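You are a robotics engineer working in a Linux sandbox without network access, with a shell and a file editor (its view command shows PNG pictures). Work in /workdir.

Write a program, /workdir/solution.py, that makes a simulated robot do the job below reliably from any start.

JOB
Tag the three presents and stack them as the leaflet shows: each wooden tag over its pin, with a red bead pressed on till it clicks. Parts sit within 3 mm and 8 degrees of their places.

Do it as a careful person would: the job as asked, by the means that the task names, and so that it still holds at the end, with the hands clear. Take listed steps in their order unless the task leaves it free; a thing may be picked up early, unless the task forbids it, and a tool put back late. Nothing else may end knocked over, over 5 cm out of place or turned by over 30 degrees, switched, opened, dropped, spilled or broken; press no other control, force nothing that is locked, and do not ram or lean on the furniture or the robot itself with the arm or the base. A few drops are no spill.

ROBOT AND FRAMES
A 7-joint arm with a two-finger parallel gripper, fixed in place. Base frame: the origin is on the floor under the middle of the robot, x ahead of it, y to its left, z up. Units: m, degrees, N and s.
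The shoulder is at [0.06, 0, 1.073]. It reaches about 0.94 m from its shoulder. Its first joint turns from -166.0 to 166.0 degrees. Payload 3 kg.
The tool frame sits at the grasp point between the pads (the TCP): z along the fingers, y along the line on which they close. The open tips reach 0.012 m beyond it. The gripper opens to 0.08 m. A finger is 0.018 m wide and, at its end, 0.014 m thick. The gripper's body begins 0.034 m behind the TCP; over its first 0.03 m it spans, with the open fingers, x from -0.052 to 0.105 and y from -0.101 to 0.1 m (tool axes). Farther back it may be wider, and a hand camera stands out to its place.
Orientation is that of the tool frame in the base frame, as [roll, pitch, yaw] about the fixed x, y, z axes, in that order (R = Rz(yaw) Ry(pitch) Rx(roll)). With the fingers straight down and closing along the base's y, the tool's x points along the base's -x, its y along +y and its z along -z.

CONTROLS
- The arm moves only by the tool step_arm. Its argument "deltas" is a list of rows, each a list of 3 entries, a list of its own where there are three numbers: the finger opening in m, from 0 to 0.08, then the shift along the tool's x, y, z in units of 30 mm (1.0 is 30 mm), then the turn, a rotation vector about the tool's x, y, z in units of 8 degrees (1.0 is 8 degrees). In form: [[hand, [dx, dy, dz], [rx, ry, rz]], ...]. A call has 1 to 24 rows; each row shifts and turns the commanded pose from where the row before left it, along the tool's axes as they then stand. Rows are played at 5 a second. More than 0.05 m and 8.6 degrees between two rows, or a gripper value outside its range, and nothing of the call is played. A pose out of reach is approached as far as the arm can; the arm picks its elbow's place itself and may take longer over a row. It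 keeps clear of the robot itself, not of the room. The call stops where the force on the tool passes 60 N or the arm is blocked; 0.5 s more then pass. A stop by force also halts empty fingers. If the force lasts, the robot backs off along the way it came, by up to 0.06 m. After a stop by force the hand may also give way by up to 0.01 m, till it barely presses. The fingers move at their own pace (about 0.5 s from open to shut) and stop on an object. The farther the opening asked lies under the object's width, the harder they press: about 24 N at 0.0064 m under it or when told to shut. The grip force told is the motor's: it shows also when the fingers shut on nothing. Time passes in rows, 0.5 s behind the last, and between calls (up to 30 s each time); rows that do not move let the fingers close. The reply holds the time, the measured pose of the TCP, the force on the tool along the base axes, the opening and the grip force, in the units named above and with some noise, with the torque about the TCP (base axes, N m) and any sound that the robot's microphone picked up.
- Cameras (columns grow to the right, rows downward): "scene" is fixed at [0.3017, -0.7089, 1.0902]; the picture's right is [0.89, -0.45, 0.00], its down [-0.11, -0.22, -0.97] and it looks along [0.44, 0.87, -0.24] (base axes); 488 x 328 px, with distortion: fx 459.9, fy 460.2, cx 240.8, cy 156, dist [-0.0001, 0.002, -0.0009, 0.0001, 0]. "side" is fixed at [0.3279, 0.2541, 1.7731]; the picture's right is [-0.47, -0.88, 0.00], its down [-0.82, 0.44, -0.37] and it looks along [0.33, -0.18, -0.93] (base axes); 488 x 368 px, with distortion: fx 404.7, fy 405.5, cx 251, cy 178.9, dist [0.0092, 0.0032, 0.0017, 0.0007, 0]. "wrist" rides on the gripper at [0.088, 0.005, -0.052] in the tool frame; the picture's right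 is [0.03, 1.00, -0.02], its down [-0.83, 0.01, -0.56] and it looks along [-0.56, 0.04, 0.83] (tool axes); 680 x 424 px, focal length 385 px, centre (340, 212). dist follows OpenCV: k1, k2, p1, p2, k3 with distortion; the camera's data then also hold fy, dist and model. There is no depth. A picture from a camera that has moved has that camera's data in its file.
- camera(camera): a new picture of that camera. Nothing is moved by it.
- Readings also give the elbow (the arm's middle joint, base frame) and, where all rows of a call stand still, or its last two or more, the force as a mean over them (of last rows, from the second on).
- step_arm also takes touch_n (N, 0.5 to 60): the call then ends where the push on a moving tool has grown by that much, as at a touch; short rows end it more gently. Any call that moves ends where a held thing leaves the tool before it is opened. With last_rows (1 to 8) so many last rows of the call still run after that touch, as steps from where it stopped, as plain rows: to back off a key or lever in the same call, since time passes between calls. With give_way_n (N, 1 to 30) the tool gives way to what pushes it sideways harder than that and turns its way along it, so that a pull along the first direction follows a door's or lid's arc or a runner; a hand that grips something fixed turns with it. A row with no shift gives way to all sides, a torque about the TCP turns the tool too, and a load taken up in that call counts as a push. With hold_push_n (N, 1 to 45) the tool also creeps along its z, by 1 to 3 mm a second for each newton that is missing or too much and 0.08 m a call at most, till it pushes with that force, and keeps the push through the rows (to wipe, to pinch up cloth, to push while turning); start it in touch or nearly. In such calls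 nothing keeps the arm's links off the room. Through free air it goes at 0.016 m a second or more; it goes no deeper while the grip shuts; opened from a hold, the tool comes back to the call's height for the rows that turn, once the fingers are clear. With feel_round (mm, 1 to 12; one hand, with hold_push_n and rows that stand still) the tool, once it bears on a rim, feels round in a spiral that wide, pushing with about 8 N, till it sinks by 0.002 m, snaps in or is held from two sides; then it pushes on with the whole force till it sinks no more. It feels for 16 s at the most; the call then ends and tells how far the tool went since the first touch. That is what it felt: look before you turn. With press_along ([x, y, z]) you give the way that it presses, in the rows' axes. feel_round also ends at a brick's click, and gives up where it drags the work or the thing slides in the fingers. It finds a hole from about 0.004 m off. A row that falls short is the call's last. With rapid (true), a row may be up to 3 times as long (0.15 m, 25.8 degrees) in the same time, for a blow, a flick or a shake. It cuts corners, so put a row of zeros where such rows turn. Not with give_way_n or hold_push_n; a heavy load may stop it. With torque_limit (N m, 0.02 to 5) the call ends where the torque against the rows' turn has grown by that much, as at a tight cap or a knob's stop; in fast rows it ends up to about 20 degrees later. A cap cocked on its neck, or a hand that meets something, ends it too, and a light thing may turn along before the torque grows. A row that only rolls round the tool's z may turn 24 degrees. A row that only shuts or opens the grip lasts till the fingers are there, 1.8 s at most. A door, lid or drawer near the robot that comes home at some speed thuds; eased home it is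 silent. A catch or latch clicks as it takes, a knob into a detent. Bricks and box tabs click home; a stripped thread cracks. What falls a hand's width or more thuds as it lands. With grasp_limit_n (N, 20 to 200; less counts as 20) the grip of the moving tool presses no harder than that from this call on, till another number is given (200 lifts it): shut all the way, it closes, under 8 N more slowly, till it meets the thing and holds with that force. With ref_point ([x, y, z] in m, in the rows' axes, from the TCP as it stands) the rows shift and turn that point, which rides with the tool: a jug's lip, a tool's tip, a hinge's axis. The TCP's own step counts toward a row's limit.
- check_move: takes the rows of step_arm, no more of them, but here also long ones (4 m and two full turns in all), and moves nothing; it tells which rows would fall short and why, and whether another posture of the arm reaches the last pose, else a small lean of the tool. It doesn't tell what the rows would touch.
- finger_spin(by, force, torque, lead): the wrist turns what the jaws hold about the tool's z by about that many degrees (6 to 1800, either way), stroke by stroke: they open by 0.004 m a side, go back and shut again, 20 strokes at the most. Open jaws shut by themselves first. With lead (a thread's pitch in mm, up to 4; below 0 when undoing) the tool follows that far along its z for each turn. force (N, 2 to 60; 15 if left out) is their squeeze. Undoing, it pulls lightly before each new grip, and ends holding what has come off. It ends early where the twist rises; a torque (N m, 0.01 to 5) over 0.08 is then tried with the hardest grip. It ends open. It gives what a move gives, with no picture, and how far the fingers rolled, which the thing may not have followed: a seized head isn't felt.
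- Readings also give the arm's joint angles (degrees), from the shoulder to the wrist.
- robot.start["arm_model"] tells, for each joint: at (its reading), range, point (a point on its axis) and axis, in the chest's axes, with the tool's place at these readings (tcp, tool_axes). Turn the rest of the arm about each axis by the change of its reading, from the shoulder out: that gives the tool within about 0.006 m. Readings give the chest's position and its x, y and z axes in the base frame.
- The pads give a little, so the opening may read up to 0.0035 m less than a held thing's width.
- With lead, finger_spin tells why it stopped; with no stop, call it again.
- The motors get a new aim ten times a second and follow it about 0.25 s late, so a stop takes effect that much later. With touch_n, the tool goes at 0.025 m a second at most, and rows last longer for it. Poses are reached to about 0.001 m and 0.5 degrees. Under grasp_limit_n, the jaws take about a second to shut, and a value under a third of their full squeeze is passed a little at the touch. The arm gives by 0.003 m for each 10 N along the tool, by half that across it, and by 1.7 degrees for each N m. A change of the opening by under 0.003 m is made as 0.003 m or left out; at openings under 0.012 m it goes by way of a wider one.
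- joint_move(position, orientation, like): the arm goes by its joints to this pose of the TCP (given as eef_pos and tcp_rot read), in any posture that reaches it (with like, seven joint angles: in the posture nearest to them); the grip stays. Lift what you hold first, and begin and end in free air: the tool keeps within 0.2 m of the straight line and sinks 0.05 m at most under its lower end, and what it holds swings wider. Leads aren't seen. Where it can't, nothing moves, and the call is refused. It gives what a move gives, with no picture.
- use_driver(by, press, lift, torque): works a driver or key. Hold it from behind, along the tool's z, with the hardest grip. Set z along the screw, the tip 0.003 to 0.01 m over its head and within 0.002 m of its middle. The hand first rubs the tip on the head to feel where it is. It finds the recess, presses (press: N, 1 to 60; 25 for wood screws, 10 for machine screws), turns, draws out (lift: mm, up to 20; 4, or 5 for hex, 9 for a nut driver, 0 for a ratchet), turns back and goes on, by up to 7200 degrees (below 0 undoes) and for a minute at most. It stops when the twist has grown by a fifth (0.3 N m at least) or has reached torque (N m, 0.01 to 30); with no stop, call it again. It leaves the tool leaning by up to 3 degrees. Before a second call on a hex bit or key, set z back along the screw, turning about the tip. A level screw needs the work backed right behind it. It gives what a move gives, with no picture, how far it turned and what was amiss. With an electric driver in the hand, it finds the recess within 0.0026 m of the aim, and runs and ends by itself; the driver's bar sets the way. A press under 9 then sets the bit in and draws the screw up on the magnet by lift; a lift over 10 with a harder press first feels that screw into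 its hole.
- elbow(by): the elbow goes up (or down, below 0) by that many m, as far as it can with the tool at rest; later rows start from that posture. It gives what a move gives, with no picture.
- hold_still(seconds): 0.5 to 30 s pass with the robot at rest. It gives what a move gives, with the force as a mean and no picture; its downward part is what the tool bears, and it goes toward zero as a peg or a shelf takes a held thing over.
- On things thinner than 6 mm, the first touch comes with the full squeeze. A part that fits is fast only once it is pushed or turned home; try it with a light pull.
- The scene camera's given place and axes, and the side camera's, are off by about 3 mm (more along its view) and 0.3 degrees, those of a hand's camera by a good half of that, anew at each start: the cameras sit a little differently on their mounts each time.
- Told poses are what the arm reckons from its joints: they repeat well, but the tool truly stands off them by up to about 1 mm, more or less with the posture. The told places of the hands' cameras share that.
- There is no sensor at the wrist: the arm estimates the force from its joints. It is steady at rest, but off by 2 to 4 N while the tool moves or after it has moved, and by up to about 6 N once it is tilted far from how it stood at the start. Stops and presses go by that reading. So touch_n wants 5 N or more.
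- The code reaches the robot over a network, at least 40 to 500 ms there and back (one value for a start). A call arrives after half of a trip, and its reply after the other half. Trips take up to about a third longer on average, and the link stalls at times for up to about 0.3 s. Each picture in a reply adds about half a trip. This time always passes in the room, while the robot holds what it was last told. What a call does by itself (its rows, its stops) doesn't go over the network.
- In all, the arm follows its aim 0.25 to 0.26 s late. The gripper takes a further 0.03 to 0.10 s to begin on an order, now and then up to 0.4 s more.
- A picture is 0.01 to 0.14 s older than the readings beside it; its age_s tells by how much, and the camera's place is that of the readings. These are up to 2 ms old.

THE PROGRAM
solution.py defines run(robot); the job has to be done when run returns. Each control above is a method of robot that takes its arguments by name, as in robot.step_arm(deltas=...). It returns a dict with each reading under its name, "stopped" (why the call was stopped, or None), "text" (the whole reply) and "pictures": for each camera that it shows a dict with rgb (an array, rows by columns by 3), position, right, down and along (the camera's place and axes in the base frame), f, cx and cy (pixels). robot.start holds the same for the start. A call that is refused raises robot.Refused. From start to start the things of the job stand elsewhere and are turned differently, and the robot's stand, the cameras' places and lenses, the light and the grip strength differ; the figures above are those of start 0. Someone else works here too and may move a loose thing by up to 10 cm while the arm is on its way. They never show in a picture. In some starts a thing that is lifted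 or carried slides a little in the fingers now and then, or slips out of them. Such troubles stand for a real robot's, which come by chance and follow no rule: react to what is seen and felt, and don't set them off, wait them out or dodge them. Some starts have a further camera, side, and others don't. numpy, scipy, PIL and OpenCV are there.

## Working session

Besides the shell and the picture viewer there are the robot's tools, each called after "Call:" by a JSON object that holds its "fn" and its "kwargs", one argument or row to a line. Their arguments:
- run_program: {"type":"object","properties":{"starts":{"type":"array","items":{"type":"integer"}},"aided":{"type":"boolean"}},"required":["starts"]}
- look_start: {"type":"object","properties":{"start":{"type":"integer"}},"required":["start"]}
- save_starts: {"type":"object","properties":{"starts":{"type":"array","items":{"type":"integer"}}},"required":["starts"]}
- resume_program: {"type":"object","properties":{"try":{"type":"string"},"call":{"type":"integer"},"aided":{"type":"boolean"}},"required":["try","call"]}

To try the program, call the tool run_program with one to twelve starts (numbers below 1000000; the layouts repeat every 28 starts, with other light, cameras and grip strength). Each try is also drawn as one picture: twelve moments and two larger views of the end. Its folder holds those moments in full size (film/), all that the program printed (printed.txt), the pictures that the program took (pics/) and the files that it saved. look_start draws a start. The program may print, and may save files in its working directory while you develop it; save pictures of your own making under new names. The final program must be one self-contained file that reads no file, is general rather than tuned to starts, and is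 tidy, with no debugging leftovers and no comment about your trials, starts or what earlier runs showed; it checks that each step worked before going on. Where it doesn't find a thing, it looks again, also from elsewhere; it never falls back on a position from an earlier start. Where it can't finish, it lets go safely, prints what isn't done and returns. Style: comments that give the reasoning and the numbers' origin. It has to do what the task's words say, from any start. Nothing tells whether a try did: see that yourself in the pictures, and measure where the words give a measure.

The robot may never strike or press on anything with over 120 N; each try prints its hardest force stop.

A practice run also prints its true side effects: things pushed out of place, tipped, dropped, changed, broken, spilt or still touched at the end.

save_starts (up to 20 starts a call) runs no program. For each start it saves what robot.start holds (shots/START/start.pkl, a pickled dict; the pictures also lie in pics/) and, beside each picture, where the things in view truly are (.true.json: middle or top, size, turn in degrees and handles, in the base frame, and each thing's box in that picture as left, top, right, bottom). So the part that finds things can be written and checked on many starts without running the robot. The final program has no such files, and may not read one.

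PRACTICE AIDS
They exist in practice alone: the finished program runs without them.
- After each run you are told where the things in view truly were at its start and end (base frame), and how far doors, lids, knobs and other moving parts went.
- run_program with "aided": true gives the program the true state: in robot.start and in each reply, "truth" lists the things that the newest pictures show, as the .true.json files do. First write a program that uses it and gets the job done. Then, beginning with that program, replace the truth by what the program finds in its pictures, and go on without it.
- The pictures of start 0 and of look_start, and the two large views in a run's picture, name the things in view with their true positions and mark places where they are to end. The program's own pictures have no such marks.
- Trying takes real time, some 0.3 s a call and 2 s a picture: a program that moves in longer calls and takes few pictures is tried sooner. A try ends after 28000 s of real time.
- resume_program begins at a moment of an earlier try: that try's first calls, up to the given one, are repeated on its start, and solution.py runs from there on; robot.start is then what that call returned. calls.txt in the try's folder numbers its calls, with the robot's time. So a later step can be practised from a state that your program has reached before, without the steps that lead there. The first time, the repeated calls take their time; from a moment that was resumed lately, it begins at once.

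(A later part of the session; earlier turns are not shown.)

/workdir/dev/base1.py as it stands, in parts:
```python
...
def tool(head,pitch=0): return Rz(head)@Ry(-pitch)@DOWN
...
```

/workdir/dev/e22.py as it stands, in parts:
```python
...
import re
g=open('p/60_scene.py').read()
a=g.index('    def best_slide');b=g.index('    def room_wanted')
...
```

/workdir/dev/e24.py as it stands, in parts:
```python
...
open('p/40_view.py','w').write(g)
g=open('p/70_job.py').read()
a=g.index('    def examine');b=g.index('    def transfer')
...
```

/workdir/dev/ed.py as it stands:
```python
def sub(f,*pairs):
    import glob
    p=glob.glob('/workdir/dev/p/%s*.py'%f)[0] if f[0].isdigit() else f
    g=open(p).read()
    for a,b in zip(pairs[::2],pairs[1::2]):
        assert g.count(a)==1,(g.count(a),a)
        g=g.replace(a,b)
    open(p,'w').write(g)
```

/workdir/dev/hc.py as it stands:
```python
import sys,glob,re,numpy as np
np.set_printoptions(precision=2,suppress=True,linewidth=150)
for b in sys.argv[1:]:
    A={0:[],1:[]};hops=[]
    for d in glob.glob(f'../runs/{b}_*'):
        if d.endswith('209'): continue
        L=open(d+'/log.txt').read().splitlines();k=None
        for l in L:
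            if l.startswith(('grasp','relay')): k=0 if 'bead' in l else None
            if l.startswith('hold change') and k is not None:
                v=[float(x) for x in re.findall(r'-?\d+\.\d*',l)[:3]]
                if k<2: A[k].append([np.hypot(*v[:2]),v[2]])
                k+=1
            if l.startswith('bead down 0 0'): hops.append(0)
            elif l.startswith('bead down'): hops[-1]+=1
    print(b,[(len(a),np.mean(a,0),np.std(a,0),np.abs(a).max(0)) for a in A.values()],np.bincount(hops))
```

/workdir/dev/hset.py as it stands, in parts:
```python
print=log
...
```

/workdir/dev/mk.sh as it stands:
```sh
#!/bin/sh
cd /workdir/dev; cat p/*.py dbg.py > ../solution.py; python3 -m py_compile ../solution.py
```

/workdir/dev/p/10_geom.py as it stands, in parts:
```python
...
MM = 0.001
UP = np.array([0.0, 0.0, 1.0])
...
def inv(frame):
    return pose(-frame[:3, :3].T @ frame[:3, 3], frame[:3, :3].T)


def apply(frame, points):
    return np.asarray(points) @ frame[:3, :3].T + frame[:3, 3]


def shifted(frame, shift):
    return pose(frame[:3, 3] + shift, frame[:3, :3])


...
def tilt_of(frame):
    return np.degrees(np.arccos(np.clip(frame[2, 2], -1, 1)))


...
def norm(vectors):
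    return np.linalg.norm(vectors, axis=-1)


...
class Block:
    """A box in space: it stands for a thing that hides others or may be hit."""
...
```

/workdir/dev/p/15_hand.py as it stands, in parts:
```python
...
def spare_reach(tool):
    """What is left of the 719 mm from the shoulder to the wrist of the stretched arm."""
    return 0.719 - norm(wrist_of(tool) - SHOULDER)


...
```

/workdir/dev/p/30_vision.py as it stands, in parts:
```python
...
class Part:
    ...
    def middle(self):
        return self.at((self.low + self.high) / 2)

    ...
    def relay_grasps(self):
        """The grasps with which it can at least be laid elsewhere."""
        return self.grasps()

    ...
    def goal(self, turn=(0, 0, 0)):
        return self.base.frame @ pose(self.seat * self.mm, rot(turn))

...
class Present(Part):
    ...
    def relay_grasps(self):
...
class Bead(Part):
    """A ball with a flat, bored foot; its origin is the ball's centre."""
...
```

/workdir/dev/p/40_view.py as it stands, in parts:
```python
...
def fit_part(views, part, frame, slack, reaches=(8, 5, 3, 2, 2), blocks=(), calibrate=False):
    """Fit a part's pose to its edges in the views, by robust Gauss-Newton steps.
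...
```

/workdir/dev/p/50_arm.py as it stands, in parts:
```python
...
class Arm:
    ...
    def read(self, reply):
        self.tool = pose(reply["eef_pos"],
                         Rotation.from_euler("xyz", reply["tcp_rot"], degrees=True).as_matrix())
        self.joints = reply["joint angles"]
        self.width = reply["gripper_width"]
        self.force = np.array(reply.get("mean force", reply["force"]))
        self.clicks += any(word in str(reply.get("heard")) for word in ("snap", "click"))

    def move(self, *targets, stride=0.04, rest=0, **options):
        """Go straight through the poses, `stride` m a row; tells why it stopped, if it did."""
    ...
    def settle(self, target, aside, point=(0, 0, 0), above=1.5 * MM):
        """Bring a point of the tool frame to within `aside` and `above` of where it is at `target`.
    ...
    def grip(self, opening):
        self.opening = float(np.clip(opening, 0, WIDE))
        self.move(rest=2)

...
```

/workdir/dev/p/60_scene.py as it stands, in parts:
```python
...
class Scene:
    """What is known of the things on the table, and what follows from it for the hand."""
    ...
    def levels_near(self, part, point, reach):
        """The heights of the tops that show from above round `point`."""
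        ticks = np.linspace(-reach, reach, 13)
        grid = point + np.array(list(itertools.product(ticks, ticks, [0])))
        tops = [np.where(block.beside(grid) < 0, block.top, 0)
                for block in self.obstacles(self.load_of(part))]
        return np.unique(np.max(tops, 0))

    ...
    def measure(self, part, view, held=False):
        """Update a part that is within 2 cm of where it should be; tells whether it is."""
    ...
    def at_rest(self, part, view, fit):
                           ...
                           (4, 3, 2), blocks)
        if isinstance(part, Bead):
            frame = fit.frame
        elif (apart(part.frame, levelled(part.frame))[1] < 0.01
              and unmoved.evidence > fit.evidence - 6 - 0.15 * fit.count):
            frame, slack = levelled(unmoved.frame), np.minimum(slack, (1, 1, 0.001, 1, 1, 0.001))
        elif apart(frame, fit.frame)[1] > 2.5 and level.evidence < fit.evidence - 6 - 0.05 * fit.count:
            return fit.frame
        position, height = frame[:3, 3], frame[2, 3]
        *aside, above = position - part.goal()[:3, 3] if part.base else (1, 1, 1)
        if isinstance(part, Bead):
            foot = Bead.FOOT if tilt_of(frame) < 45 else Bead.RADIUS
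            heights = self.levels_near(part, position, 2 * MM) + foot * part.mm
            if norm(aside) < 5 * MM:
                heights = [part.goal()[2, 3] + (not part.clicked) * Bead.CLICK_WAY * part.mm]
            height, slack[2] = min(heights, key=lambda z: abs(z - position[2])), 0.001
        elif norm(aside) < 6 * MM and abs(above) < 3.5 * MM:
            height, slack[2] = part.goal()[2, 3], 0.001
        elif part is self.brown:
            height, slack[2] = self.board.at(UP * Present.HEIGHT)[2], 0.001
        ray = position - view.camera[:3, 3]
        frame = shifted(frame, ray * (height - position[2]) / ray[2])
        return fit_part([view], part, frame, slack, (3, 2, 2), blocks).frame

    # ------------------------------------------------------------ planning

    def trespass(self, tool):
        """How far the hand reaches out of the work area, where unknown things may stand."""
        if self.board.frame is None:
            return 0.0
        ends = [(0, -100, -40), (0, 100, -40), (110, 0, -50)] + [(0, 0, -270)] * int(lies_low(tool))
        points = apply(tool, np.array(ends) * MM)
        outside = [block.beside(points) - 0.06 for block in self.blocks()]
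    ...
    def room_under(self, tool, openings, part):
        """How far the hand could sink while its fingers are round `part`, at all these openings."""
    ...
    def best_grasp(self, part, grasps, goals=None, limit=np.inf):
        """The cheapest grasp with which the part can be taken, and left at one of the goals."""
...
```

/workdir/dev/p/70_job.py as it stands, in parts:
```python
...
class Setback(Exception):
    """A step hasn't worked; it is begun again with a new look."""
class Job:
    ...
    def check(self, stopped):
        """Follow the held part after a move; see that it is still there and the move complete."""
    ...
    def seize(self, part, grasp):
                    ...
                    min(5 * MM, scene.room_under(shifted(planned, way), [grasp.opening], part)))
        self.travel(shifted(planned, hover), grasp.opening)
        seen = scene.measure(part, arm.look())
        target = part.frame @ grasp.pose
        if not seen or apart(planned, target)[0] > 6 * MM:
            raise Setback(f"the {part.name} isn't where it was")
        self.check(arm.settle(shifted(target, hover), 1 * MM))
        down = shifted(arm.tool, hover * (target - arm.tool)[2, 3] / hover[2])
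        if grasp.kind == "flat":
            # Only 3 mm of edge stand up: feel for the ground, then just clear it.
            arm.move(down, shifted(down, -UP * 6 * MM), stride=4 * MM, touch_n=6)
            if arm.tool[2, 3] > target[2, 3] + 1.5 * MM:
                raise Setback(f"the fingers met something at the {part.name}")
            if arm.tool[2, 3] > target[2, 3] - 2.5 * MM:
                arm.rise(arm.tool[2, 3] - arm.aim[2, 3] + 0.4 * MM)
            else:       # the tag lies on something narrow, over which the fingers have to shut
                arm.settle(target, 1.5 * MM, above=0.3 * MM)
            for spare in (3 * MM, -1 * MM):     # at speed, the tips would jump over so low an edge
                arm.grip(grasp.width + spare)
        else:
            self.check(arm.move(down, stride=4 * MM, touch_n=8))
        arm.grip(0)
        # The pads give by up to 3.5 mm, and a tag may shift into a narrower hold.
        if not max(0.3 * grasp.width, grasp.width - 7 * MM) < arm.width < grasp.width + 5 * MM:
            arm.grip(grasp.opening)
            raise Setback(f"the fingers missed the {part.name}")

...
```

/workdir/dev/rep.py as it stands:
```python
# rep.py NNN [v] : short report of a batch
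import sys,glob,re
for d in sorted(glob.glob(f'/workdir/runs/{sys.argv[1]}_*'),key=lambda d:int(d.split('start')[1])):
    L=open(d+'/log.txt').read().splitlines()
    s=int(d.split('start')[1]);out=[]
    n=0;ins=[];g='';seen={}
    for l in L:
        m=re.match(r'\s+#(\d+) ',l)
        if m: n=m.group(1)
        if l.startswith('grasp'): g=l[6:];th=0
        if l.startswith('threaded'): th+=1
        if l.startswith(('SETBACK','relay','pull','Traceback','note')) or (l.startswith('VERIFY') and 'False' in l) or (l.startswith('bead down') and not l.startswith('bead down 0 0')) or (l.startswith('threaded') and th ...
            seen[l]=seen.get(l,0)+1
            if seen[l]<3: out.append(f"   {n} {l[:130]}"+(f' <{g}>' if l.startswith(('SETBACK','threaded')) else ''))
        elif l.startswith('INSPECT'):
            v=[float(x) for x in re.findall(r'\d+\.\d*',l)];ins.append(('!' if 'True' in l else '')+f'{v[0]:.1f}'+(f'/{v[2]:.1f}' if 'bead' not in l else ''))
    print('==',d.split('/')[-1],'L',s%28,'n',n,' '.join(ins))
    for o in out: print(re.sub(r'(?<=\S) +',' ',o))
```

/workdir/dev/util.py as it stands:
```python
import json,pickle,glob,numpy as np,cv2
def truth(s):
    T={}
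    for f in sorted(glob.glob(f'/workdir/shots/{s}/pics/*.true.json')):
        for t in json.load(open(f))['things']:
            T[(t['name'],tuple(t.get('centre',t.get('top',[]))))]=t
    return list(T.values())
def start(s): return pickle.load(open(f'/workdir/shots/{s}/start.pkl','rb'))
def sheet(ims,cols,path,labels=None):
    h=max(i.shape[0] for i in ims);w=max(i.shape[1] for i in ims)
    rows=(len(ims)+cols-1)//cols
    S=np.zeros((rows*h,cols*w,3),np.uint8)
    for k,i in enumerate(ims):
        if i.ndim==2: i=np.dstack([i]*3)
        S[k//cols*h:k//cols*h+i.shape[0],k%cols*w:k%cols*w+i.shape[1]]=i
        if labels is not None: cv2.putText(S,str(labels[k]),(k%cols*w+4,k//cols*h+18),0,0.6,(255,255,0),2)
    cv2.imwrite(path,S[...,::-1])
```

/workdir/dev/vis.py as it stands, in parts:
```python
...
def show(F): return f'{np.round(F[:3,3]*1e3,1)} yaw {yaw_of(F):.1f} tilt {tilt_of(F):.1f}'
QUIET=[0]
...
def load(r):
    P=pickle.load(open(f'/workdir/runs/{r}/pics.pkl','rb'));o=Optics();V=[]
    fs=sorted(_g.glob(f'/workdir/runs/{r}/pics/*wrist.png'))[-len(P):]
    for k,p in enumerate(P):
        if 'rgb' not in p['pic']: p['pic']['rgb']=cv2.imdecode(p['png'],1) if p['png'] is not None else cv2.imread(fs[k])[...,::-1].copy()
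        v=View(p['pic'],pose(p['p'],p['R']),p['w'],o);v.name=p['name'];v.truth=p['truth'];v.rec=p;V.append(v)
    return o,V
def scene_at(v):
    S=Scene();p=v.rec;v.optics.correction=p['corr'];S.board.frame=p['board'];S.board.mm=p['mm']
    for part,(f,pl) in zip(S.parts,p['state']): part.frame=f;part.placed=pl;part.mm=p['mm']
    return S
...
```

```bash
cd /workdir/dev && python3 - <<'EOF'
from ed import sub
g=open('p/70_job.py').read()
a=g.index('        if grasp.kind == "flat":');b=g.index("        # The pads give by")
g=g[:a]+'''        if grasp.kind == "flat":
            # Only 3 mm of edge stand up, so the tips go down till they feel the ground.
            arm.move(down, shifted(down, -UP * 6 * MM), stride=4 * MM, touch_n=6)
            if arm.tool[2, 3] > target[2, 3] + 1.5 * MM:
                raise Setback(f"the fingers met something at the {part.name}")
            if arm.tool[2, 3] < target[2, 3] - 2.5 * MM:    # they have to shut over what it lies on
                arm.settle(target, 1.5 * MM, above=0.3 * MM)
            # Shut fast or fully, they may climb that edge, which gives a hard jolt.
            arm.grip(grasp.width + 3 * MM)
            arm.grip(grasp.width - 2.5 * MM)
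        else:
            self.check(arm.move(down, stride=4 * MM, touch_n=8))
            arm.grip(0)
'''+g[b:]
open('p/70_job.py','w').write(g)
from vis import *
o,V=load('034_start220');S=scene_at(V[-1]);t=S.tags[2];print(show(t.frame),show(S.board.frame),apply(inv(S.board.frame),t.middle())*1e3)
for g in t.relay_grasps()[:30:3]:
    T=t.frame@g.pose;print(round(g.cost,1),round(spare_reach(T)*1e3),round(S.room_under(T,(g.opening,g.width),t)*1e3,1),end=' | ')
EOF
grep "candy cane tag is" ../runs/034_start220/log.txt | tail -9
```

```text
[690.7 371.2 739.3] yaw 149.1 tilt 0.0 [565.  436.4 740. ] yaw -50.4 tilt 0.0 [120.07  84.95  -2.18]
5.2 90 -3.0 | 4.9 92 -3.0 | 3.8 78 -10.6 | 3.7 52 -10.6 | 4.8 27 -7.5 | 4.5 29 -8.3 | 4.2 9 -9.5 | 4.9 11 -7.1 | 4.8 27 -7.5 | 4.5 25 -9.8 | candy cane tag is 0.995 548.0 [679.7 360.2 740.1] yaw 149.2 tilt 0.0
candy cane tag is 0.965 548.0 [680.  361.2 740.1] yaw 149.1 tilt 0.0
candy cane tag is 0.997 548.0 [679.6 360.2 740.6] yaw 149.1 tilt 0.0
candy cane tag is 0.977 548.0 [691.3 371.9 738.4] yaw 149.1 tilt 0.0
candy cane tag is 0.997 548.0 [691.  370.5 738.8] yaw 149.1 tilt 0.0
candy cane tag is 0.975 548.0 [691.2 371.6 738.8] yaw 149.1 tilt 0.0
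candy cane tag is 0.995 548.0 [690.5 370.5 739.2] yaw 149.1 tilt 0.0
candy cane tag is 0.974 548.0 [690.7 371.2 739.3] yaw 149.1 tilt 0.0
candy cane tag is 0.995 548.0 [690.1 370.1 739.7] yaw 149.1 tilt 0.0
```

```bash
cd /workdir/dev && cat > th.py <<'EOF'
from vis import *
import glob,sys
for d in sorted(glob.glob('../runs/034_*')+glob.glob('../runs/025_*')):
    P=pickle.load(open(d+'/pics.pkl','rb'));S=Scene();row=[]
    for i in (3,4,5):
        part=S.parts[i];E=[]
        for a,b in zip(P[:-1],P[1:]):
            f=b['state'][i][0]
            t=[t for t in a['truth'] or [] if t['name']==part.name]
            if f is None or a['state'][i][0] is None or not t or a['w']<.034 or np.allclose(f,a['state'][i][0]) or b['state'][i][1]: continue
            c=apply(f,(part.low+part.high)/2*b['mm']);dist=norm(c-a['pic']['position'])
            if norm(c-t[0]['centre'])<.012 and t[0]['centre'][2]<b['board'][2,3]+.012: E.append((dist,(c[2]-t[0]['centre'][2])*1e3))
        E=np.array(E).reshape(-1,2)
        row.append(' '.join('%5.1f'%np.mean(E[m,1]) if m.any() else '    -' for m in (E[:,0]<.16,(E[:,0]>.16)&(E[:,0]<.25),E[:,0]>.25)))
    print(d[8:],'%.3f'%(P[-1]['mm']*1e3),P[-1]['corr'][:3,3]*1e3,' |'.join(row))
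EOF
python3 th.py; grep -E "^(calibrated|touch|threaded)" ../runs/034_start220/log.txt | cut -c1-160
```

```text
025_start213 0.941 [-0.51 -2.37  4.7 ]     -  -0.4  -1.0 |    -   0.3  -1.6 |    -  -1.0  -1.3
025_start215 0.925 [ 0.88 -1.85  3.67]     -  -0.7  -1.4 |    -  -0.8  -1.3 |    -  -0.7  -1.2
025_start216 0.942 [ 0.1  -1.51  2.37]     -  -1.1     - |    -  -1.1  -3.2 |    -  -1.1  -1.2
025_start217 0.925 [ 1.62 -0.4  -1.62]     -     -  -0.8 |    -     -  -1.6 |    -     -  -0.7
034_start212 0.977 [ 0.77 -0.95  2.65]     -  -1.8  -2.3 |    -  -0.2  -0.1 |    -  -0.6  -1.5
034_start214 0.939 [-1.91 -1.66 -3.92]     -   1.0   1.8 |    -   0.4   0.4 |    -   0.9   0.8
034_start218 0.933 [ 1.86 -2.64  1.19]     -   0.8   0.6 |    -   0.8   1.3 |  1.1   1.0   0.1
034_start219 0.970 [-0.98 -1.84  2.61]     -   0.1  -0.1 |    -   0.1  -1.7 |    -   0.2  -0.3
034_start220 0.947 [-0.77 -1.33  0.32]     -  -0.3  -2.7 |    -  -0.4  -2.0 |    -  -2.9  -2.7
034_start221 0.960 [ 0.    0.69 -1.85]     -  -0.5  -1.8 |    -  -0.2  -0.8 |    -  -0.1  -1.1
calibrated 0.947 [-0.64 -0.47 -0.78] [515.3 438.1 784. ] yaw -96.2 tilt 0.1 [0.86 0.88 0.82 1.   1.   1.  ]
touch -1.402
threaded None [0.76 1.38 0.36]
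threaded None [0.7  2.55 0.29]
```

```bash
cd /workdir/dev && python3 - <<'EOF'
g=open('p/60_scene.py').read()
a=g.index("        position, height = frame[:3, 3], frame[2, 3]");b=g.index("    # ------------------------------------------------------------ planning")
g=g[:a]+'''        gap = self.gap_under(part, frame)
        if isinstance(part, Bead) or abs(gap) < 6.5 * MM:
            ray = (frame - view.camera)[:3, 3]
            frame, slack[2] = shifted(frame, -ray * gap / ray[2]), 0.001
        return fit_part([view], part, frame, slack, (3, 2, 2), blocks).frame

    def gap_under(self, part, frame):
        """How far a part at `frame` would float over what it has to rest on."""
        *aside, above = (frame - part.goal())[:3, 3] if part.base else (1, 1, 1)
        if isinstance(part, Bead):
            if norm(aside) < 5 * MM:
                return above - (not part.clicked) * Bead.CLICK_WAY * part.mm
            foot = frame[2, 3] - (Bead.FOOT if tilt_of(frame) < 45 else Bead.RADIUS) * part.mm
            return min(foot - self.levels_near(part, frame[:3, 3], 2 * MM), key=abs)
        if norm(aside) < 6 * MM and abs(above) < 3.5 * MM:
            return above
        body = Block(frame, part.low * part.mm, part.high * part.mm)
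        middle = body.frame[:3, 3]
        return middle[2] - body.extent[2] - self.levels_near(part, middle, 8 * MM).max()

'''+g[b:]
open('p/60_scene.py','w').write(g)
from vis import *
QUIET[0]=1
o,V=load('034_start220')
for k in (-1,-2,-3,-4,-5,-6):
    S=scene_at(V[k]);t=S.tags[2]
    if S.measure(t,V[k]): print(k,t.middle()*1e3,S.best_grasp(t,t.relay_grasps()) is not None)
EOF
./mk.sh
```

```text
-1 [704.7  395.51 741.45] True
-3 [704.96 395.3  741.45] True
-5 [705.02 395.63 741.45] True
-6 [704.84 395.61 741.45] True
```

Call:
{"fn": "run_program", "kwargs": {
  "starts": [222,223,224,225,226,227,228,229,230,231,232,233]
}}

```text
start 222: the program ran to its end; ended at 360 s after 230 calls; force stops 0; side effects: none; picture: runs/035_start222/film.png
truly, at the start (base frame, m): big brown present middle [0.564, 0.408, 0.786], turned -119.0 degrees; slim green present middle [0.335, 0.598, 0.786], turned 103.0 degrees; starry present middle [0.443, 0.716, 0.786], turned -44.0 degrees; reindeer tag middle [0.802, 0.13, 0.767], turned 123.0 degrees; nutcracker tag middle [0.755, 0.194, 0.767], turned -37.0 degrees; candy cane tag middle [0.71, 0.257, 0.767], turned 143.0 degrees; red bead middle [0.565, 0.168, 0.766], turned 107.0 degrees; red bead middle [0.726, 0.039, 0.766], turned -104.0 degrees; red bead middle [0.665, 0.175, 0.766], turned 98.0 degrees; tagging board middle [0.572, 0.373, 0.757], turned -58.0 degrees
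truly, at the end (base frame, m): big brown present middle [0.564, 0.408, 0.786], turned -119.0 degrees; slim green present middle [0.564, 0.405, 0.829], turned -119.0 degrees; starry present middle [0.522, 0.331, 0.829], turned -119.0 degrees; reindeer tag middle [0.604, 0.471, 0.803], turned -119.0 degrees; nutcracker tag middle [0.567, 0.403, 0.847], turned -119.0 degrees; candy cane tag middle [0.525, 0.329, 0.847], turned -119.0 degrees; red bead middle [0.616, 0.465, 0.813], turned 2.0 degrees; red bead middle [0.553, 0.313, 0.857], turned 31.0 degrees; red bead middle [0.601, 0.384, 0.857], turned 113.0 degrees; tagging board middle [0.572, 0.373, 0.757], turned -58.0 degrees; tagging leaflet middle [0.826, 0.528, 0.882], turned -63.0 degrees
Done: the presents are stacked and tagged, and all three beads have clicked.
t 359.9 calls 230 pics 55 cpu 41

start 223: the program ran to its end; ended at 445 s after 282 calls; force stops 0; side effects: none; picture: runs/035_start223/film.png
truly, at the start (base frame, m): big brown present middle [0.473, 0.537, 0.771], turned -44.0 degrees; slim green present middle [0.317, 0.736, 0.771], turned -39.0 degrees; starry present middle [0.247, 0.768, 0.771], turned -46.0 degrees; reindeer tag middle [0.706, 0.317, 0.752], turned -61.0 degrees; nutcracker tag middle [0.649, 0.376, 0.752], turned -58.0 degrees; candy cane tag middle [0.604, 0.433, 0.752], turned -52.0 degrees; red bead middle [0.609, 0.204, 0.751], turned 34.0 degrees; red bead middle [0.605, 0.264, 0.751], turned -107.0 degrees; red bead middle [0.499, 0.302, 0.751], turned 87.0 degrees; tagging board middle [0.445, 0.52, 0.742], turned -48.0 degrees
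truly, at the end (base frame, m): big brown present middle [0.436, 0.591, 0.771], turned -41.0 degrees; slim green present middle [0.437, 0.589, 0.814], turned -42.0 degrees; starry present middle [0.501, 0.533, 0.814], turned -42.0 degrees; reindeer tag middle [0.383, 0.644, 0.788], turned -42.0 degrees; nutcracker tag middle [0.44, 0.592, 0.831], turned -42.0 degrees; candy cane tag middle [0.503, 0.536, 0.831], turned -42.0 degrees; red bead middle [0.525, 0.56, 0.841], turned 50.0 degrees; red bead middle [0.465, 0.621, 0.841], turned -54.0 degrees; red bead middle [0.391, 0.654, 0.798], turned 102.0 degrees; tagging board middle [0.445, 0.52, 0.742], turned -48.0 degrees; tagging leaflet middle [0.585, 0.853, 0.867], turned -56.0 degrees
Done: the presents are stacked and tagged, and all three beads have clicked.
t 445.2 calls 282 pics 67 cpu 54

start 224: the program ran to its end; ended at 589 s after 353 calls; force stops 0; side effects: none; picture: runs/035_start224/film.png
truly, at the start (base frame, m): big brown present middle [0.661, 0.104, 0.772], turned -176.0 degrees; slim green present middle [0.641, 0.31, 0.772], turned 40.0 degrees; starry present middle [0.77, 0.432, 0.772], turned -6.0 degrees; reindeer tag middle [0.758, -0.227, 0.754], turned -84.0 degrees; nutcracker tag middle [0.751, -0.148, 0.754], turned -90.0 degrees; candy cane tag middle [0.751, -0.082, 0.754], turned -89.0 degrees; red bead middle [0.644, -0.218, 0.753], turned 16.0 degrees; red bead middle [0.572, -0.1, 0.753], turned 144.0 degrees; red bead middle [0.635, -0.126, 0.753], turned 122.0 degrees
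truly, at the end (base frame, m): big brown present middle [0.662, 0.105, 0.772], turned -175.0 degrees; slim green present middle [0.658, 0.104, 0.815], turned -176.0 degrees; starry present middle [0.577, 0.099, 0.815], turned -176.0 degrees; reindeer tag middle [0.734, 0.107, 0.789], turned -176.0 degrees; nutcracker tag middle [0.658, 0.1, 0.831], turned -176.0 degrees; candy cane tag middle [0.578, 0.094, 0.831], turned -176.0 degrees; red bead middle [0.58, 0.064, 0.841], turned 101.0 degrees; red bead middle [0.736, 0.094, 0.799], turned 29.0 degrees; red bead middle [0.661, 0.063, 0.841], turned 139.0 degrees; tagging board middle [0.692, 0.085, 0.745], turned -89.0 degrees; tagging leaflet middle [1.003, 0.183, 0.87], turned -89.0 degrees
Trying again: the green present slipped out of the fingers.
Trying again: the nutcracker tag slipped out of the fingers.
Trying again: the arm was stopped (stopped in row 8: the force on the tool changed by as much as was asked; the commanded pose now lies on the row's line, as far along as the tool got).
Done: the presents are stacked and tagged, and all three beads have clicked.
t 589.3 calls 353 pics 88 cpu 77

start 225: the program ran to its end; ended at 1010 s after 609 calls; force stops 0; side effects: none; picture: runs/035_start225/film.png
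truly, at the start (base frame, m): big brown present middle [0.407, 0.495, 0.778], turned 134.0 degrees; slim green present middle [0.242, 0.649, 0.778], turned 31.0 degrees; starry present middle [0.296, 0.786, 0.776], turned -156.0 degrees; reindeer tag middle [0.75, 0.228, 0.76], turned 127.0 degrees; nutcracker tag middle [0.699, 0.296, 0.76], turned 119.0 degrees; candy cane tag middle [0.646, 0.347, 0.76], turned 122.0 degrees; red bead middle [0.624, 0.191, 0.758], turned -137.0 degrees; red bead middle [0.552, 0.191, 0.758], turned -34.0 degrees; red bead middle [0.509, 0.235, 0.758], turned -128.0 degrees; spray bottle middle [0.831, -0.023, 0.876], turned 66.0 degrees; tagging board middle [0.491, 0.442, 0.75], turned -50.0 degrees
truly, at the end (base frame, m): big brown present middle [0.424, 0.443, 0.778], turned 133.0 degrees; slim green present middle [0.421, 0.443, 0.822], turned 134.0 degrees; starry present middle [0.364, 0.505, 0.822], turned 134.0 degrees; reindeer tag middle [0.472, 0.386, 0.795], turned 133.0 degrees; nutcracker tag middle [0.418, 0.441, 0.839], turned 134.0 degrees; candy cane tag middle [0.361, 0.502, 0.839], turned 133.0 degrees; red bead middle [0.39, 0.414, 0.849], turned 51.0 degrees; red bead middle [0.463, 0.376, 0.805], turned -134.0 degrees; red bead middle [0.338, 0.48, 0.849], turned 160.0 degrees; tagging board middle [0.492, 0.444, 0.75], turned -50.0 degrees; tagging leaflet middle [0.694, 0.691, 0.874], turned -40.0 degrees
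Trying again: the red bead doesn't sit right on the green present.
Trying again: the red bead isn't seen in the fingers.
Trying again: the bead didn't go over its pin.
Done: the presents are stacked and tagged, and all three beads have clicked.
t 1010.4 calls 609 pics 140 cpu 92

start 226: the program ran to its end; ended at 411 s after 278 calls; force stops 0; side effects: none; picture: runs/035_start226/film.png
truly, at the start (base frame, m): big brown present middle [0.31, 0.387, 0.784], turned -174.0 degrees; slim green present middle [0.135, 0.502, 0.784], turned 170.0 degrees; starry present middle [0.008, 0.635, 0.784], turned 8.0 degrees; reindeer tag middle [0.639, 0.439, 0.766], turned -28.0 degrees; nutcracker tag middle [0.555, 0.449, 0.766], turned -174.0 degrees; candy cane tag middle [0.485, 0.469, 0.766], turned 178.0 degrees; red bead middle [0.467, 0.306, 0.764], turned -117.0 degrees; red bead middle [0.673, 0.367, 0.756], turned 151.0 degrees; red bead middle [0.57, 0.309, 0.764], turned 43.0 degrees; tagging board middle [0.316, 0.454, 0.756], turned -14.0 degrees
truly, at the end (base frame, m): big brown present middle [0.323, 0.401, 0.784], turned -167.0 degrees; slim green present middle [0.32, 0.4, 0.825], turned -167.0 degrees; starry present middle [0.241, 0.382, 0.825], turned -168.0 degrees; reindeer tag middle [0.394, 0.413, 0.8], turned -168.0 degrees; nutcracker tag middle [0.32, 0.397, 0.842], turned -167.0 degrees; candy cane tag middle [0.242, 0.378, 0.842], turned -168.0 degrees; red bead middle [0.397, 0.401, 0.81], turned -23.0 degrees; red bead middle [0.249, 0.348, 0.852], turned -59.0 degrees; red bead middle [0.329, 0.36, 0.852], turned 136.0 degrees; tagging board middle [0.317, 0.454, 0.756], turned -14.0 degrees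; tagging leaflet middle [0.387, 0.743, 0.881], turned -4.0 degrees
Done: the presents are stacked and tagged, and all three beads have clicked.
t 411.1 calls 278 pics 64 cpu 43

start 227: the program ran to its end; ended at 513 s after 286 calls; force stops 0; side effects: none; picture: runs/035_start227/film.png
truly, at the start (base frame, m): big brown present middle [0.665, 0.41, 0.774], turned -67.0 degrees; slim green present middle [0.532, 0.588, 0.774], turned 132.0 degrees; starry present middle [0.404, 0.7, 0.771], turned -81.0 degrees; reindeer tag middle [0.849, 0.156, 0.756], turned 127.0 degrees; nutcracker tag middle [0.797, 0.212, 0.756], turned -24.0 degrees; candy cane tag middle [0.762, 0.271, 0.756], turned -66.0 degrees; red bead middle [0.634, 0.145, 0.755], turned 141.0 degrees; red bead middle [0.768, 0.121, 0.755], turned -157.0 degrees; red bead middle [0.731, 0.199, 0.755], turned 18.0 degrees
truly, at the end (base frame, m): big brown present middle [0.634, 0.454, 0.774], turned -58.0 degrees; slim green present middle [0.635, 0.451, 0.816], turned -58.0 degrees; starry present middle [0.678, 0.382, 0.816], turned -58.0 degrees; reindeer tag middle [0.6, 0.517, 0.791], turned -58.0 degrees; nutcracker tag middle [0.638, 0.452, 0.833], turned -58.0 degrees; candy cane tag middle [0.681, 0.384, 0.833], turned -58.0 degrees; red bead middle [0.67, 0.473, 0.843], turned 41.0 degrees; red bead middle [0.707, 0.401, 0.843], turned -141.0 degrees; red bead middle [0.61, 0.525, 0.801], turned 35.0 degrees; tagging board middle [0.627, 0.384, 0.747], turned -58.0 degrees; tagging leaflet middle [0.821, 0.657, 0.871], turned -56.0 degrees
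Done: the presents are stacked and tagged, and all three beads have clicked.
t 512.5 calls 286 pics 67 cpu 63

start 228: the program ran to its end; ended at 442 s after 275 calls; force stops 0; side effects: none; picture: runs/035_start228/film.png
truly, at the start (base frame, m): big brown present middle [0.473, 0.604, 0.78], turned 165.0 degrees; slim green present middle [0.309, 0.665, 0.78], turned 163.0 degrees; starry present middle [0.207, 0.83, 0.78], turned 75.0 degrees; reindeer tag middle [0.738, 0.442, 0.762], turned -47.0 degrees; nutcracker tag middle [0.672, 0.486, 0.762], turned -19.0 degrees; candy cane tag middle [0.616, 0.518, 0.762], turned 142.0 degrees; red bead middle [0.677, 0.314, 0.761], turned -110.0 degrees; red bead middle [0.551, 0.365, 0.761], turned 20.0 degrees; red bead middle [0.578, 0.378, 0.761], turned 58.0 degrees
truly, at the end (base frame, m): big brown present middle [0.442, 0.621, 0.78], turned 165.0 degrees; slim green present middle [0.439, 0.621, 0.822], turned 165.0 degrees; starry present middle [0.362, 0.642, 0.822], turned 165.0 degrees; reindeer tag middle [0.51, 0.599, 0.797], turned 165.0 degrees; nutcracker tag middle [0.438, 0.617, 0.838], turned 165.0 degrees; candy cane tag middle [0.362, 0.638, 0.838], turned 165.0 degrees; red bead middle [0.354, 0.609, 0.848], turned 18.0 degrees; red bead middle [0.428, 0.582, 0.848], turned -92.0 degrees; red bead middle [0.508, 0.587, 0.806], turned 125.0 degrees; tagging board middle [0.447, 0.555, 0.753], turned -32.0 degrees; tagging leaflet middle [0.633, 0.803, 0.878], turned -41.0 degrees
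Done: the presents are stacked and tagged, and all three beads have clicked.
t 442.2 calls 275 pics 64 cpu 47

start 229: the program ran to its end; ended at 560 s after 311 calls; force stops 0; side effects: none; picture: runs/035_start229/film.png
truly, at the start (base frame, m): big brown present middle [0.447, 0.506, 0.78], turned 20.0 degrees; slim green present middle [0.243, 0.844, 0.771], turned -37.0 degrees; starry present middle [0.381, 0.704, 0.78], turned 180.0 degrees; reindeer tag middle [0.752, 0.305, 0.762], turned -58.0 degrees; nutcracker tag middle [0.7, 0.361, 0.762], turned 137.0 degrees; candy cane tag middle [0.653, 0.412, 0.762], turned -74.0 degrees; red bead middle [0.684, 0.258, 0.761], turned 12.0 degrees; red bead middle [0.554, 0.292, 0.761], turned 90.0 degrees; red bead middle [0.711, 0.223, 0.761], turned -76.0 degrees
truly, at the end (base frame, m): big brown present middle [0.448, 0.507, 0.78], turned 20.0 degrees; slim green present middle [0.452, 0.508, 0.821], turned 20.0 degrees; starry present middle [0.527, 0.534, 0.821], turned 20.0 degrees; reindeer tag middle [0.381, 0.486, 0.796], turned 19.0 degrees; nutcracker tag middle [0.452, 0.512, 0.838], turned 21.0 degrees; candy cane tag middle [0.525, 0.538, 0.838], turned 20.0 degrees; red bead middle [0.438, 0.546, 0.847], turned 26.0 degrees; red bead middle [0.375, 0.498, 0.806], turned 81.0 degrees; red bead middle [0.515, 0.567, 0.847], turned 41.0 degrees; tagging board middle [0.496, 0.494, 0.753], turned -46.0 degrees; tagging leaflet middle [0.739, 0.696, 0.877], turned -36.0 degrees
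Trying again: the green present isn't where it was.
Done: the presents are stacked and tagged, and all three beads have clicked.
t 559.6 calls 311 pics 71 cpu 59

start 230: the program ran to its end; ended at 658 s after 351 calls; force stops 0; side effects: none; picture: runs/035_start230/film.png
truly, at the start (base frame, m): big brown present middle [0.557, 0.556, 0.782], turned -60.0 degrees; slim green present middle [0.465, 0.452, 0.782], turned -128.0 degrees; starry present middle [0.304, 0.732, 0.782], turned 38.0 degrees; reindeer tag middle [0.793, 0.29, 0.764], turned 130.0 degrees; nutcracker tag middle [0.737, 0.354, 0.764], turned 135.0 degrees; candy cane tag middle [0.692, 0.406, 0.764], turned 107.0 degrees; red bead middle [0.584, 0.274, 0.762], turned 6.0 degrees; red bead middle [0.589, 0.305, 0.762], turned 109.0 degrees; red bead middle [0.691, 0.23, 0.762], turned -1.0 degrees; tagging board middle [0.545, 0.507, 0.754], turned -52.0 degrees
truly, at the end (base frame, m): big brown present middle [0.517, 0.578, 0.782], turned -48.0 degrees; slim green present middle [0.518, 0.576, 0.825], turned -48.0 degrees; starry present middle [0.575, 0.514, 0.825], turned -48.0 degrees; reindeer tag middle [0.47, 0.635, 0.799], turned -48.0 degrees; nutcracker tag middle [0.521, 0.579, 0.842], turned -48.0 degrees; candy cane tag middle [0.578, 0.517, 0.842], turned -48.0 degrees; red bead middle [0.479, 0.645, 0.809], turned 38.0 degrees; red bead middle [0.549, 0.604, 0.852], turned 123.0 degrees; red bead middle [0.601, 0.538, 0.852], turned 14.0 degrees; tagging board middle [0.546, 0.506, 0.754], turned -52.0 degrees; tagging leaflet middle [0.769, 0.691, 0.879], turned -51.0 degrees
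Trying again: the green present slipped out of the fingers.
Done: the presents are stacked and tagged, and all three beads have clicked.
t 658.0 calls 351 pics 85 cpu 71

start 231: the program ran to its end; ended at 480 s after 307 calls; force stops 0; side effects: none; picture: runs/035_start231/film.png
truly, at the start (base frame, m): big brown present middle [0.507, 0.495, 0.771], turned 142.0 degrees; slim green present middle [0.342, 0.464, 0.771], turned 21.0 degrees; starry present middle [0.273, 0.681, 0.771], turned 109.0 degrees; reindeer tag middle [0.733, 0.253, 0.752], turned 121.0 degrees; nutcracker tag middle [0.686, 0.312, 0.752], turned -70.0 degrees; candy cane tag middle [0.63, 0.366, 0.752], turned 136.0 degrees; red bead middle [0.588, 0.305, 0.751], turned 16.0 degrees; red bead middle [0.511, 0.261, 0.751], turned -83.0 degrees; red bead middle [0.65, 0.245, 0.751], turned 27.0 degrees; tagging board middle [0.475, 0.453, 0.742], turned -48.0 degrees
truly, at the end (base frame, m): big brown present middle [0.496, 0.51, 0.771], turned 147.0 degrees; slim green present middle [0.494, 0.511, 0.814], turned 147.0 degrees; starry present middle [0.423, 0.556, 0.814], turned 147.0 degrees; reindeer tag middle [0.557, 0.466, 0.788], turned 147.0 degrees; nutcracker tag middle [0.492, 0.508, 0.831], turned 147.0 degrees; candy cane tag middle [0.422, 0.552, 0.831], turned 146.0 degrees; red bead middle [0.471, 0.475, 0.841], turned 47.0 degrees; red bead middle [0.55, 0.454, 0.798], turned -56.0 degrees; red bead middle [0.404, 0.526, 0.841], turned 58.0 degrees; tagging board middle [0.476, 0.452, 0.742], turned -48.0 degrees; tagging leaflet middle [0.681, 0.695, 0.867], turned -60.0 degrees
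Done: the presents are stacked and tagged, and all three beads have clicked.
t 480.1 calls 307 pics 73 cpu 66

start 232: the program ran to its end; ended at 609 s after 378 calls; force stops 0; side effects: none; picture: runs/035_start232/film.png
truly, at the start (base frame, m): big brown present middle [0.43, 0.481, 0.784], turned -35.0 degrees; slim green present middle [0.349, 0.348, 0.784], turned -111.0 degrees; starry present middle [0.167, 0.723, 0.784], turned 77.0 degrees; reindeer tag middle [0.693, 0.299, 0.766], turned 157.0 degrees; nutcracker tag middle [0.625, 0.354, 0.766], turned 127.0 degrees; candy cane tag middle [0.567, 0.387, 0.766], turned -11.0 degrees; red bead middle [0.65, 0.217, 0.765], turned -24.0 degrees; red bead middle [0.542, 0.339, 0.765], turned 12.0 degrees; red bead middle [0.577, 0.171, 0.765], turned -156.0 degrees; tagging board middle [0.402, 0.447, 0.757], turned -37.0 degrees
truly, at the end (base frame, m): big brown present middle [0.388, 0.518, 0.784], turned -32.0 degrees; slim green present middle [0.39, 0.516, 0.827], turned -32.0 degrees; starry present middle [0.461, 0.473, 0.827], turned -32.0 degrees; reindeer tag middle [0.328, 0.559, 0.801], turned -32.0 degrees; nutcracker tag middle [0.392, 0.519, 0.844], turned -32.0 degrees; candy cane tag middle [0.462, 0.477, 0.844], turned -32.0 degrees; red bead middle [0.479, 0.503, 0.854], turned -27.0 degrees; red bead middle [0.412, 0.551, 0.854], turned 39.0 degrees; red bead middle [0.334, 0.571, 0.811], turned -39.0 degrees; tagging board middle [0.402, 0.447, 0.757], turned -37.0 degrees; tagging leaflet middle [0.521, 0.741, 0.881], turned -24.0 degrees
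Trying again: the starry present slipped out of the fingers.
Trying again: the red bead isn't seen in the fingers.
Done: the presents are stacked and tagged, and all three beads have clicked.
t 608.8 calls 378 pics 92 cpu 93

start 233: the program ran to its end; ended at 517 s after 322 calls; force stops 1, the hardest at 60 N; side effects: none; picture: runs/035_start233/film.png
truly, at the start (base frame, m): big brown present middle [0.687, -0.264, 0.781], turned 169.0 degrees; slim green present middle [0.686, -0.061, 0.781], turned -94.0 degrees; starry present middle [0.742, 0.125, 0.781], turned 74.0 degrees; reindeer tag middle [0.695, -0.52, 0.763], turned 59.0 degrees; nutcracker tag middle [0.703, -0.447, 0.763], turned -116.0 degrees; candy cane tag middle [0.721, -0.375, 0.763], turned 69.0 degrees; red bead middle [0.555, -0.388, 0.762], turned -126.0 degrees; red bead middle [0.61, -0.486, 0.762], turned -123.0 degrees; red bead middle [0.586, -0.42, 0.762], turned -163.0 degrees; tagging board middle [0.687, -0.205, 0.754], turned -99.0 degrees
truly, at the end (base frame, m): big brown present middle [0.671, -0.242, 0.781], turned 172.0 degrees; slim green present middle [0.669, -0.241, 0.823], turned 172.0 degrees; starry present middle [0.588, -0.23, 0.823], turned 172.0 degrees; reindeer tag middle [0.742, -0.256, 0.798], turned 171.0 degrees; nutcracker tag middle [0.668, -0.245, 0.84], turned 172.0 degrees; candy cane tag middle [0.587, -0.233, 0.84], turned 172.0 degrees; red bead middle [0.741, -0.269, 0.807], turned -37.0 degrees; red bead middle [0.583, -0.264, 0.849], turned -73.0 degrees; red bead middle [0.663, -0.282, 0.849], turned -76.0 degrees; tagging board middle [0.687, -0.205, 0.754], turned -99.0 degrees; tagging leaflet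 middle [0.973, -0.181, 0.879], turned -99.0 degrees
Trying again: the starry present slipped out of the fingers.
Trying again: the starry present slipped out of the fingers.
Done: the presents are stacked and tagged, and all three beads have clicked.
t 516.6 calls 322 pics 80 cpu 74
```

```bash
cd /workdir/dev && python3 rep.py 035 | cut -c1-200; python3 hc.py 035 | tail -8 | cut -c1-200
```

```text
== 035_start222 L 26 n 230 1.1/0.3 0.8/0.1 0.3/0.2 0.3/0.2 0.6/0.3
== 035_start223 L 27 n 282 0.8/0.2 0.3/0.1 0.3/0.1 0.2/0.2 0.3/0.3
   67 pull [-45.96 45.96 0. ] 0.032 2646
   89 pull [-17.5 30.31 0. ] 0.02 2646
== 035_start224 L 0 n 353 1.2/0.4 1.0/0.1 0.3/0.2 0.6/0.0 0.5/0.1
   39 SETBACK the green present slipped out of the fingers <green present 0.4s y0 sh0 L[0 0] tw-78>
   138 SETBACK the nutcracker tag slipped out of the fingers <nutcracker tag 1.1s y-40 sh0 L[0 0] tw193>
   161 relay nutcracker tag None tilt 21.272
   161 note slide [25. 0. 0.] [-0. 0. 0.]
   268 SETBACK the arm was stopped (stopped in row 8: the force on the tool changed by as much as was asked; the commanded pose now lies <red bead 0.0s y0 sh0 L[0 0] tw45>
== 035_start225 L 1 n 609 !1.9/1.0 !2.4/0.1 1.6/0.1 1.6/0.1 0.4/0.3 0.4/0.4 0.4/0.3
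   199 bead down 1.4 0 [-0.23 -0.03 1.42]
   204 VERIFY red bead False [ 4. 1.43 88.74]
   204 SETBACK the red bead doesn't sit right on the green present <red bead 0.1s y0 sh0 L[0 0] tw66>
   276 relay red bead 6.6s y-9 sh0 L[72 -8] tw-96 tilt 72.0
   285 SETBACK the red bead isn't seen in the fingers <red bead None>
   286 note aside red bead 47.431 [ 0.17 40. -0. ] -31.901
   306 pull [-27.5 47.63 0. ] 0.038 2646
   377 bead down 1.4 0 [ 0.33 -0.27 8.31]
   381 bead down 1.4 180 [0.39 0.41 8.71]
   384 bead down 1.4 60 [0.47 0.04 8.31]
   388 bead down 1.4 240 [-0.06 0.31 8.61]
   392 bead down 1.4 120 [-0.3 -0.12 8.71]
   398 bead down 1.4 300 [0.32 0.17 8.41]
   403 bead down 2.7 0 [0.23 0.6 8.01]
   407 bead down 2.7 180 [-0.01 0.15 8.41]
   415 bead down 2.7 30 [ 0.03 -0.04 7.91]
   418 bead down 2.7 210 [ 0.39 -0.32 8.61]
   421 bead down 2.7 150 [0.02 0.41 8.61]
   424 bead down 2.7 330 [0.1 0.53 8.01]
   428 bead down 2.7 90 [-0.42 0. 4.81]
   431 bead down 2.7 270 [0.13 0.24 7.91]
   432 SETBACK the bead didn't go over its pin <red bead 0.0s y0 sh0 L[0 0] tw58>
   433 note aside red bead 0.0 [-0. -0. 0.] -60.154
   505 relay red bead 1.9s y-4 sh0 L[ 23 -41] tw137 tilt 72.0
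   514 note aside red bead 7.0 [ 0.07 40. -0. ] -75.239
== 035_start226 L 2 n 278 0.3/0.2 0.3/0.3 0.2/0.0 0.8/0.0 0.1/0.1
   40 pull [12.5 21.65 0. ] 0.001 0
== 035_start227 L 3 n 286 0.9/0.1 0.8/0.3 0.2/0.2 0.9/0.0 0.3/0.4
   74 pull [-56.57 56.57 0. ] 0.06 2646
   98 pull [-28.28 28.28 0. ] 0.024 2646
== 035_start228 L 4 n 275 0.8/0.0 0.9/0.1 0.3/0.2 0.3/0.2 0.3/0.2
   49 relay starry present 6.3s y-43 sh0 L[ 0 -14] tw88 tilt 0.0
   57 note aside starry present 0.0 [ 6.92 -2.57 0. ] 89.596
   85 pull [-30.31 17.5 0. ] 0.018 2646
== 035_start229 L 5 n 311 !3.0/1.1 0.7/0.1 0.6/0.2 1.7/0.1 0.1/0.1 0.8/0.0 0.8/0.1 0.5/0.2 1.6/0.0 0.1/0.1
   30 SETBACK the green present isn't where it was <green present 4.1s y0 sh0 L[30 0] tw-25>
   253 bead down 1.4 0 [0.08 0.23 6.72]
   258 bead down 1.4 180 [-0.16 0.4 1.72]
== 035_start230 L 6 n 351 !2.1/0.1 0.7/0.3 0.3/0.1 0.1/0.5 0.5/0.4 0.5/0.2
   36 SETBACK the green present slipped out of the fingers <green present 1.0s y0 sh0 L[0 0] tw93>
   101 pull [-53.13 14.24 0. ] 0.029 2646
   124 pull [-28.98 7.76 0. ] 0.008 2646
== 035_start231 L 7 n 307 0.3/0.3 1.4/0.1 0.3/0.1 0.3/0.2 0.7/0.9
   24 pull [ 34.64 -20. 0. ] 0.026 2646
   93 pull [-38.89 38.89 0. ] 0.033 2646
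   116 pull [-21.21 21.21 0. ] 0.014 2646
== 035_start232 L 8 n 378 0.6/0.0 0.6/0.0 0.2/0.1 0.0/0.4 0.2/0.4
   65 SETBACK the starry present slipped out of the fingers <starry present 0.2s y0 sh0 L[0 0] tw86>
   104 pull [-64.95 37.5 0. ] 0.031 2646
   128 pull [-28.28 28.28 0. ] 0.025 2646
   181 threaded None [0.34 4.32 0.29] <reindeer tag 1.7s y-41 sh2 L[0 0] tw40>
   238 threaded None [0.75 4.43 0.46] <candy cane tag 4.3s y-15 sh2 L[10 0] tw222>
   327 SETBACK the red bead isn't seen in the fingers <red bead 0.2s y0 sh0 L[0 0] tw55>
   328 note aside red bead 0.0 [ 0. -0. 0.] 32.832
== 035_start233 L 9 n 322 0.4/0.0 0.3/0.3 0.2/0.3 0.3/0.1 0.6/0.1
   56 SETBACK the starry present slipped out of the fingers <starry present 1.1s y0 sh0 L[0 0] tw-26>
   82 SETBACK the starry present slipped out of the fingers <starry present 0.3s y0 sh0 L[0 0] tw-7>
   125 pull [-30. 51.96 0. ] 0.031 2646
   301 bead down 1.4 0 [0.03 0.38 7.79]
   304 bead down 1.4 180 [ 0.4 -0.02 1.69]
035 [(39, array([0.29, 0.09]), array([0.14, 0.31]), array([0.64, 0.8 ])), (38, array([ 0.37, -0.23]), array([0.42, 0.66]), array([2.36, 3.2 ]))] [34  1  2  0  0  0  0  0  0  0  0  0  0  0  1]
```

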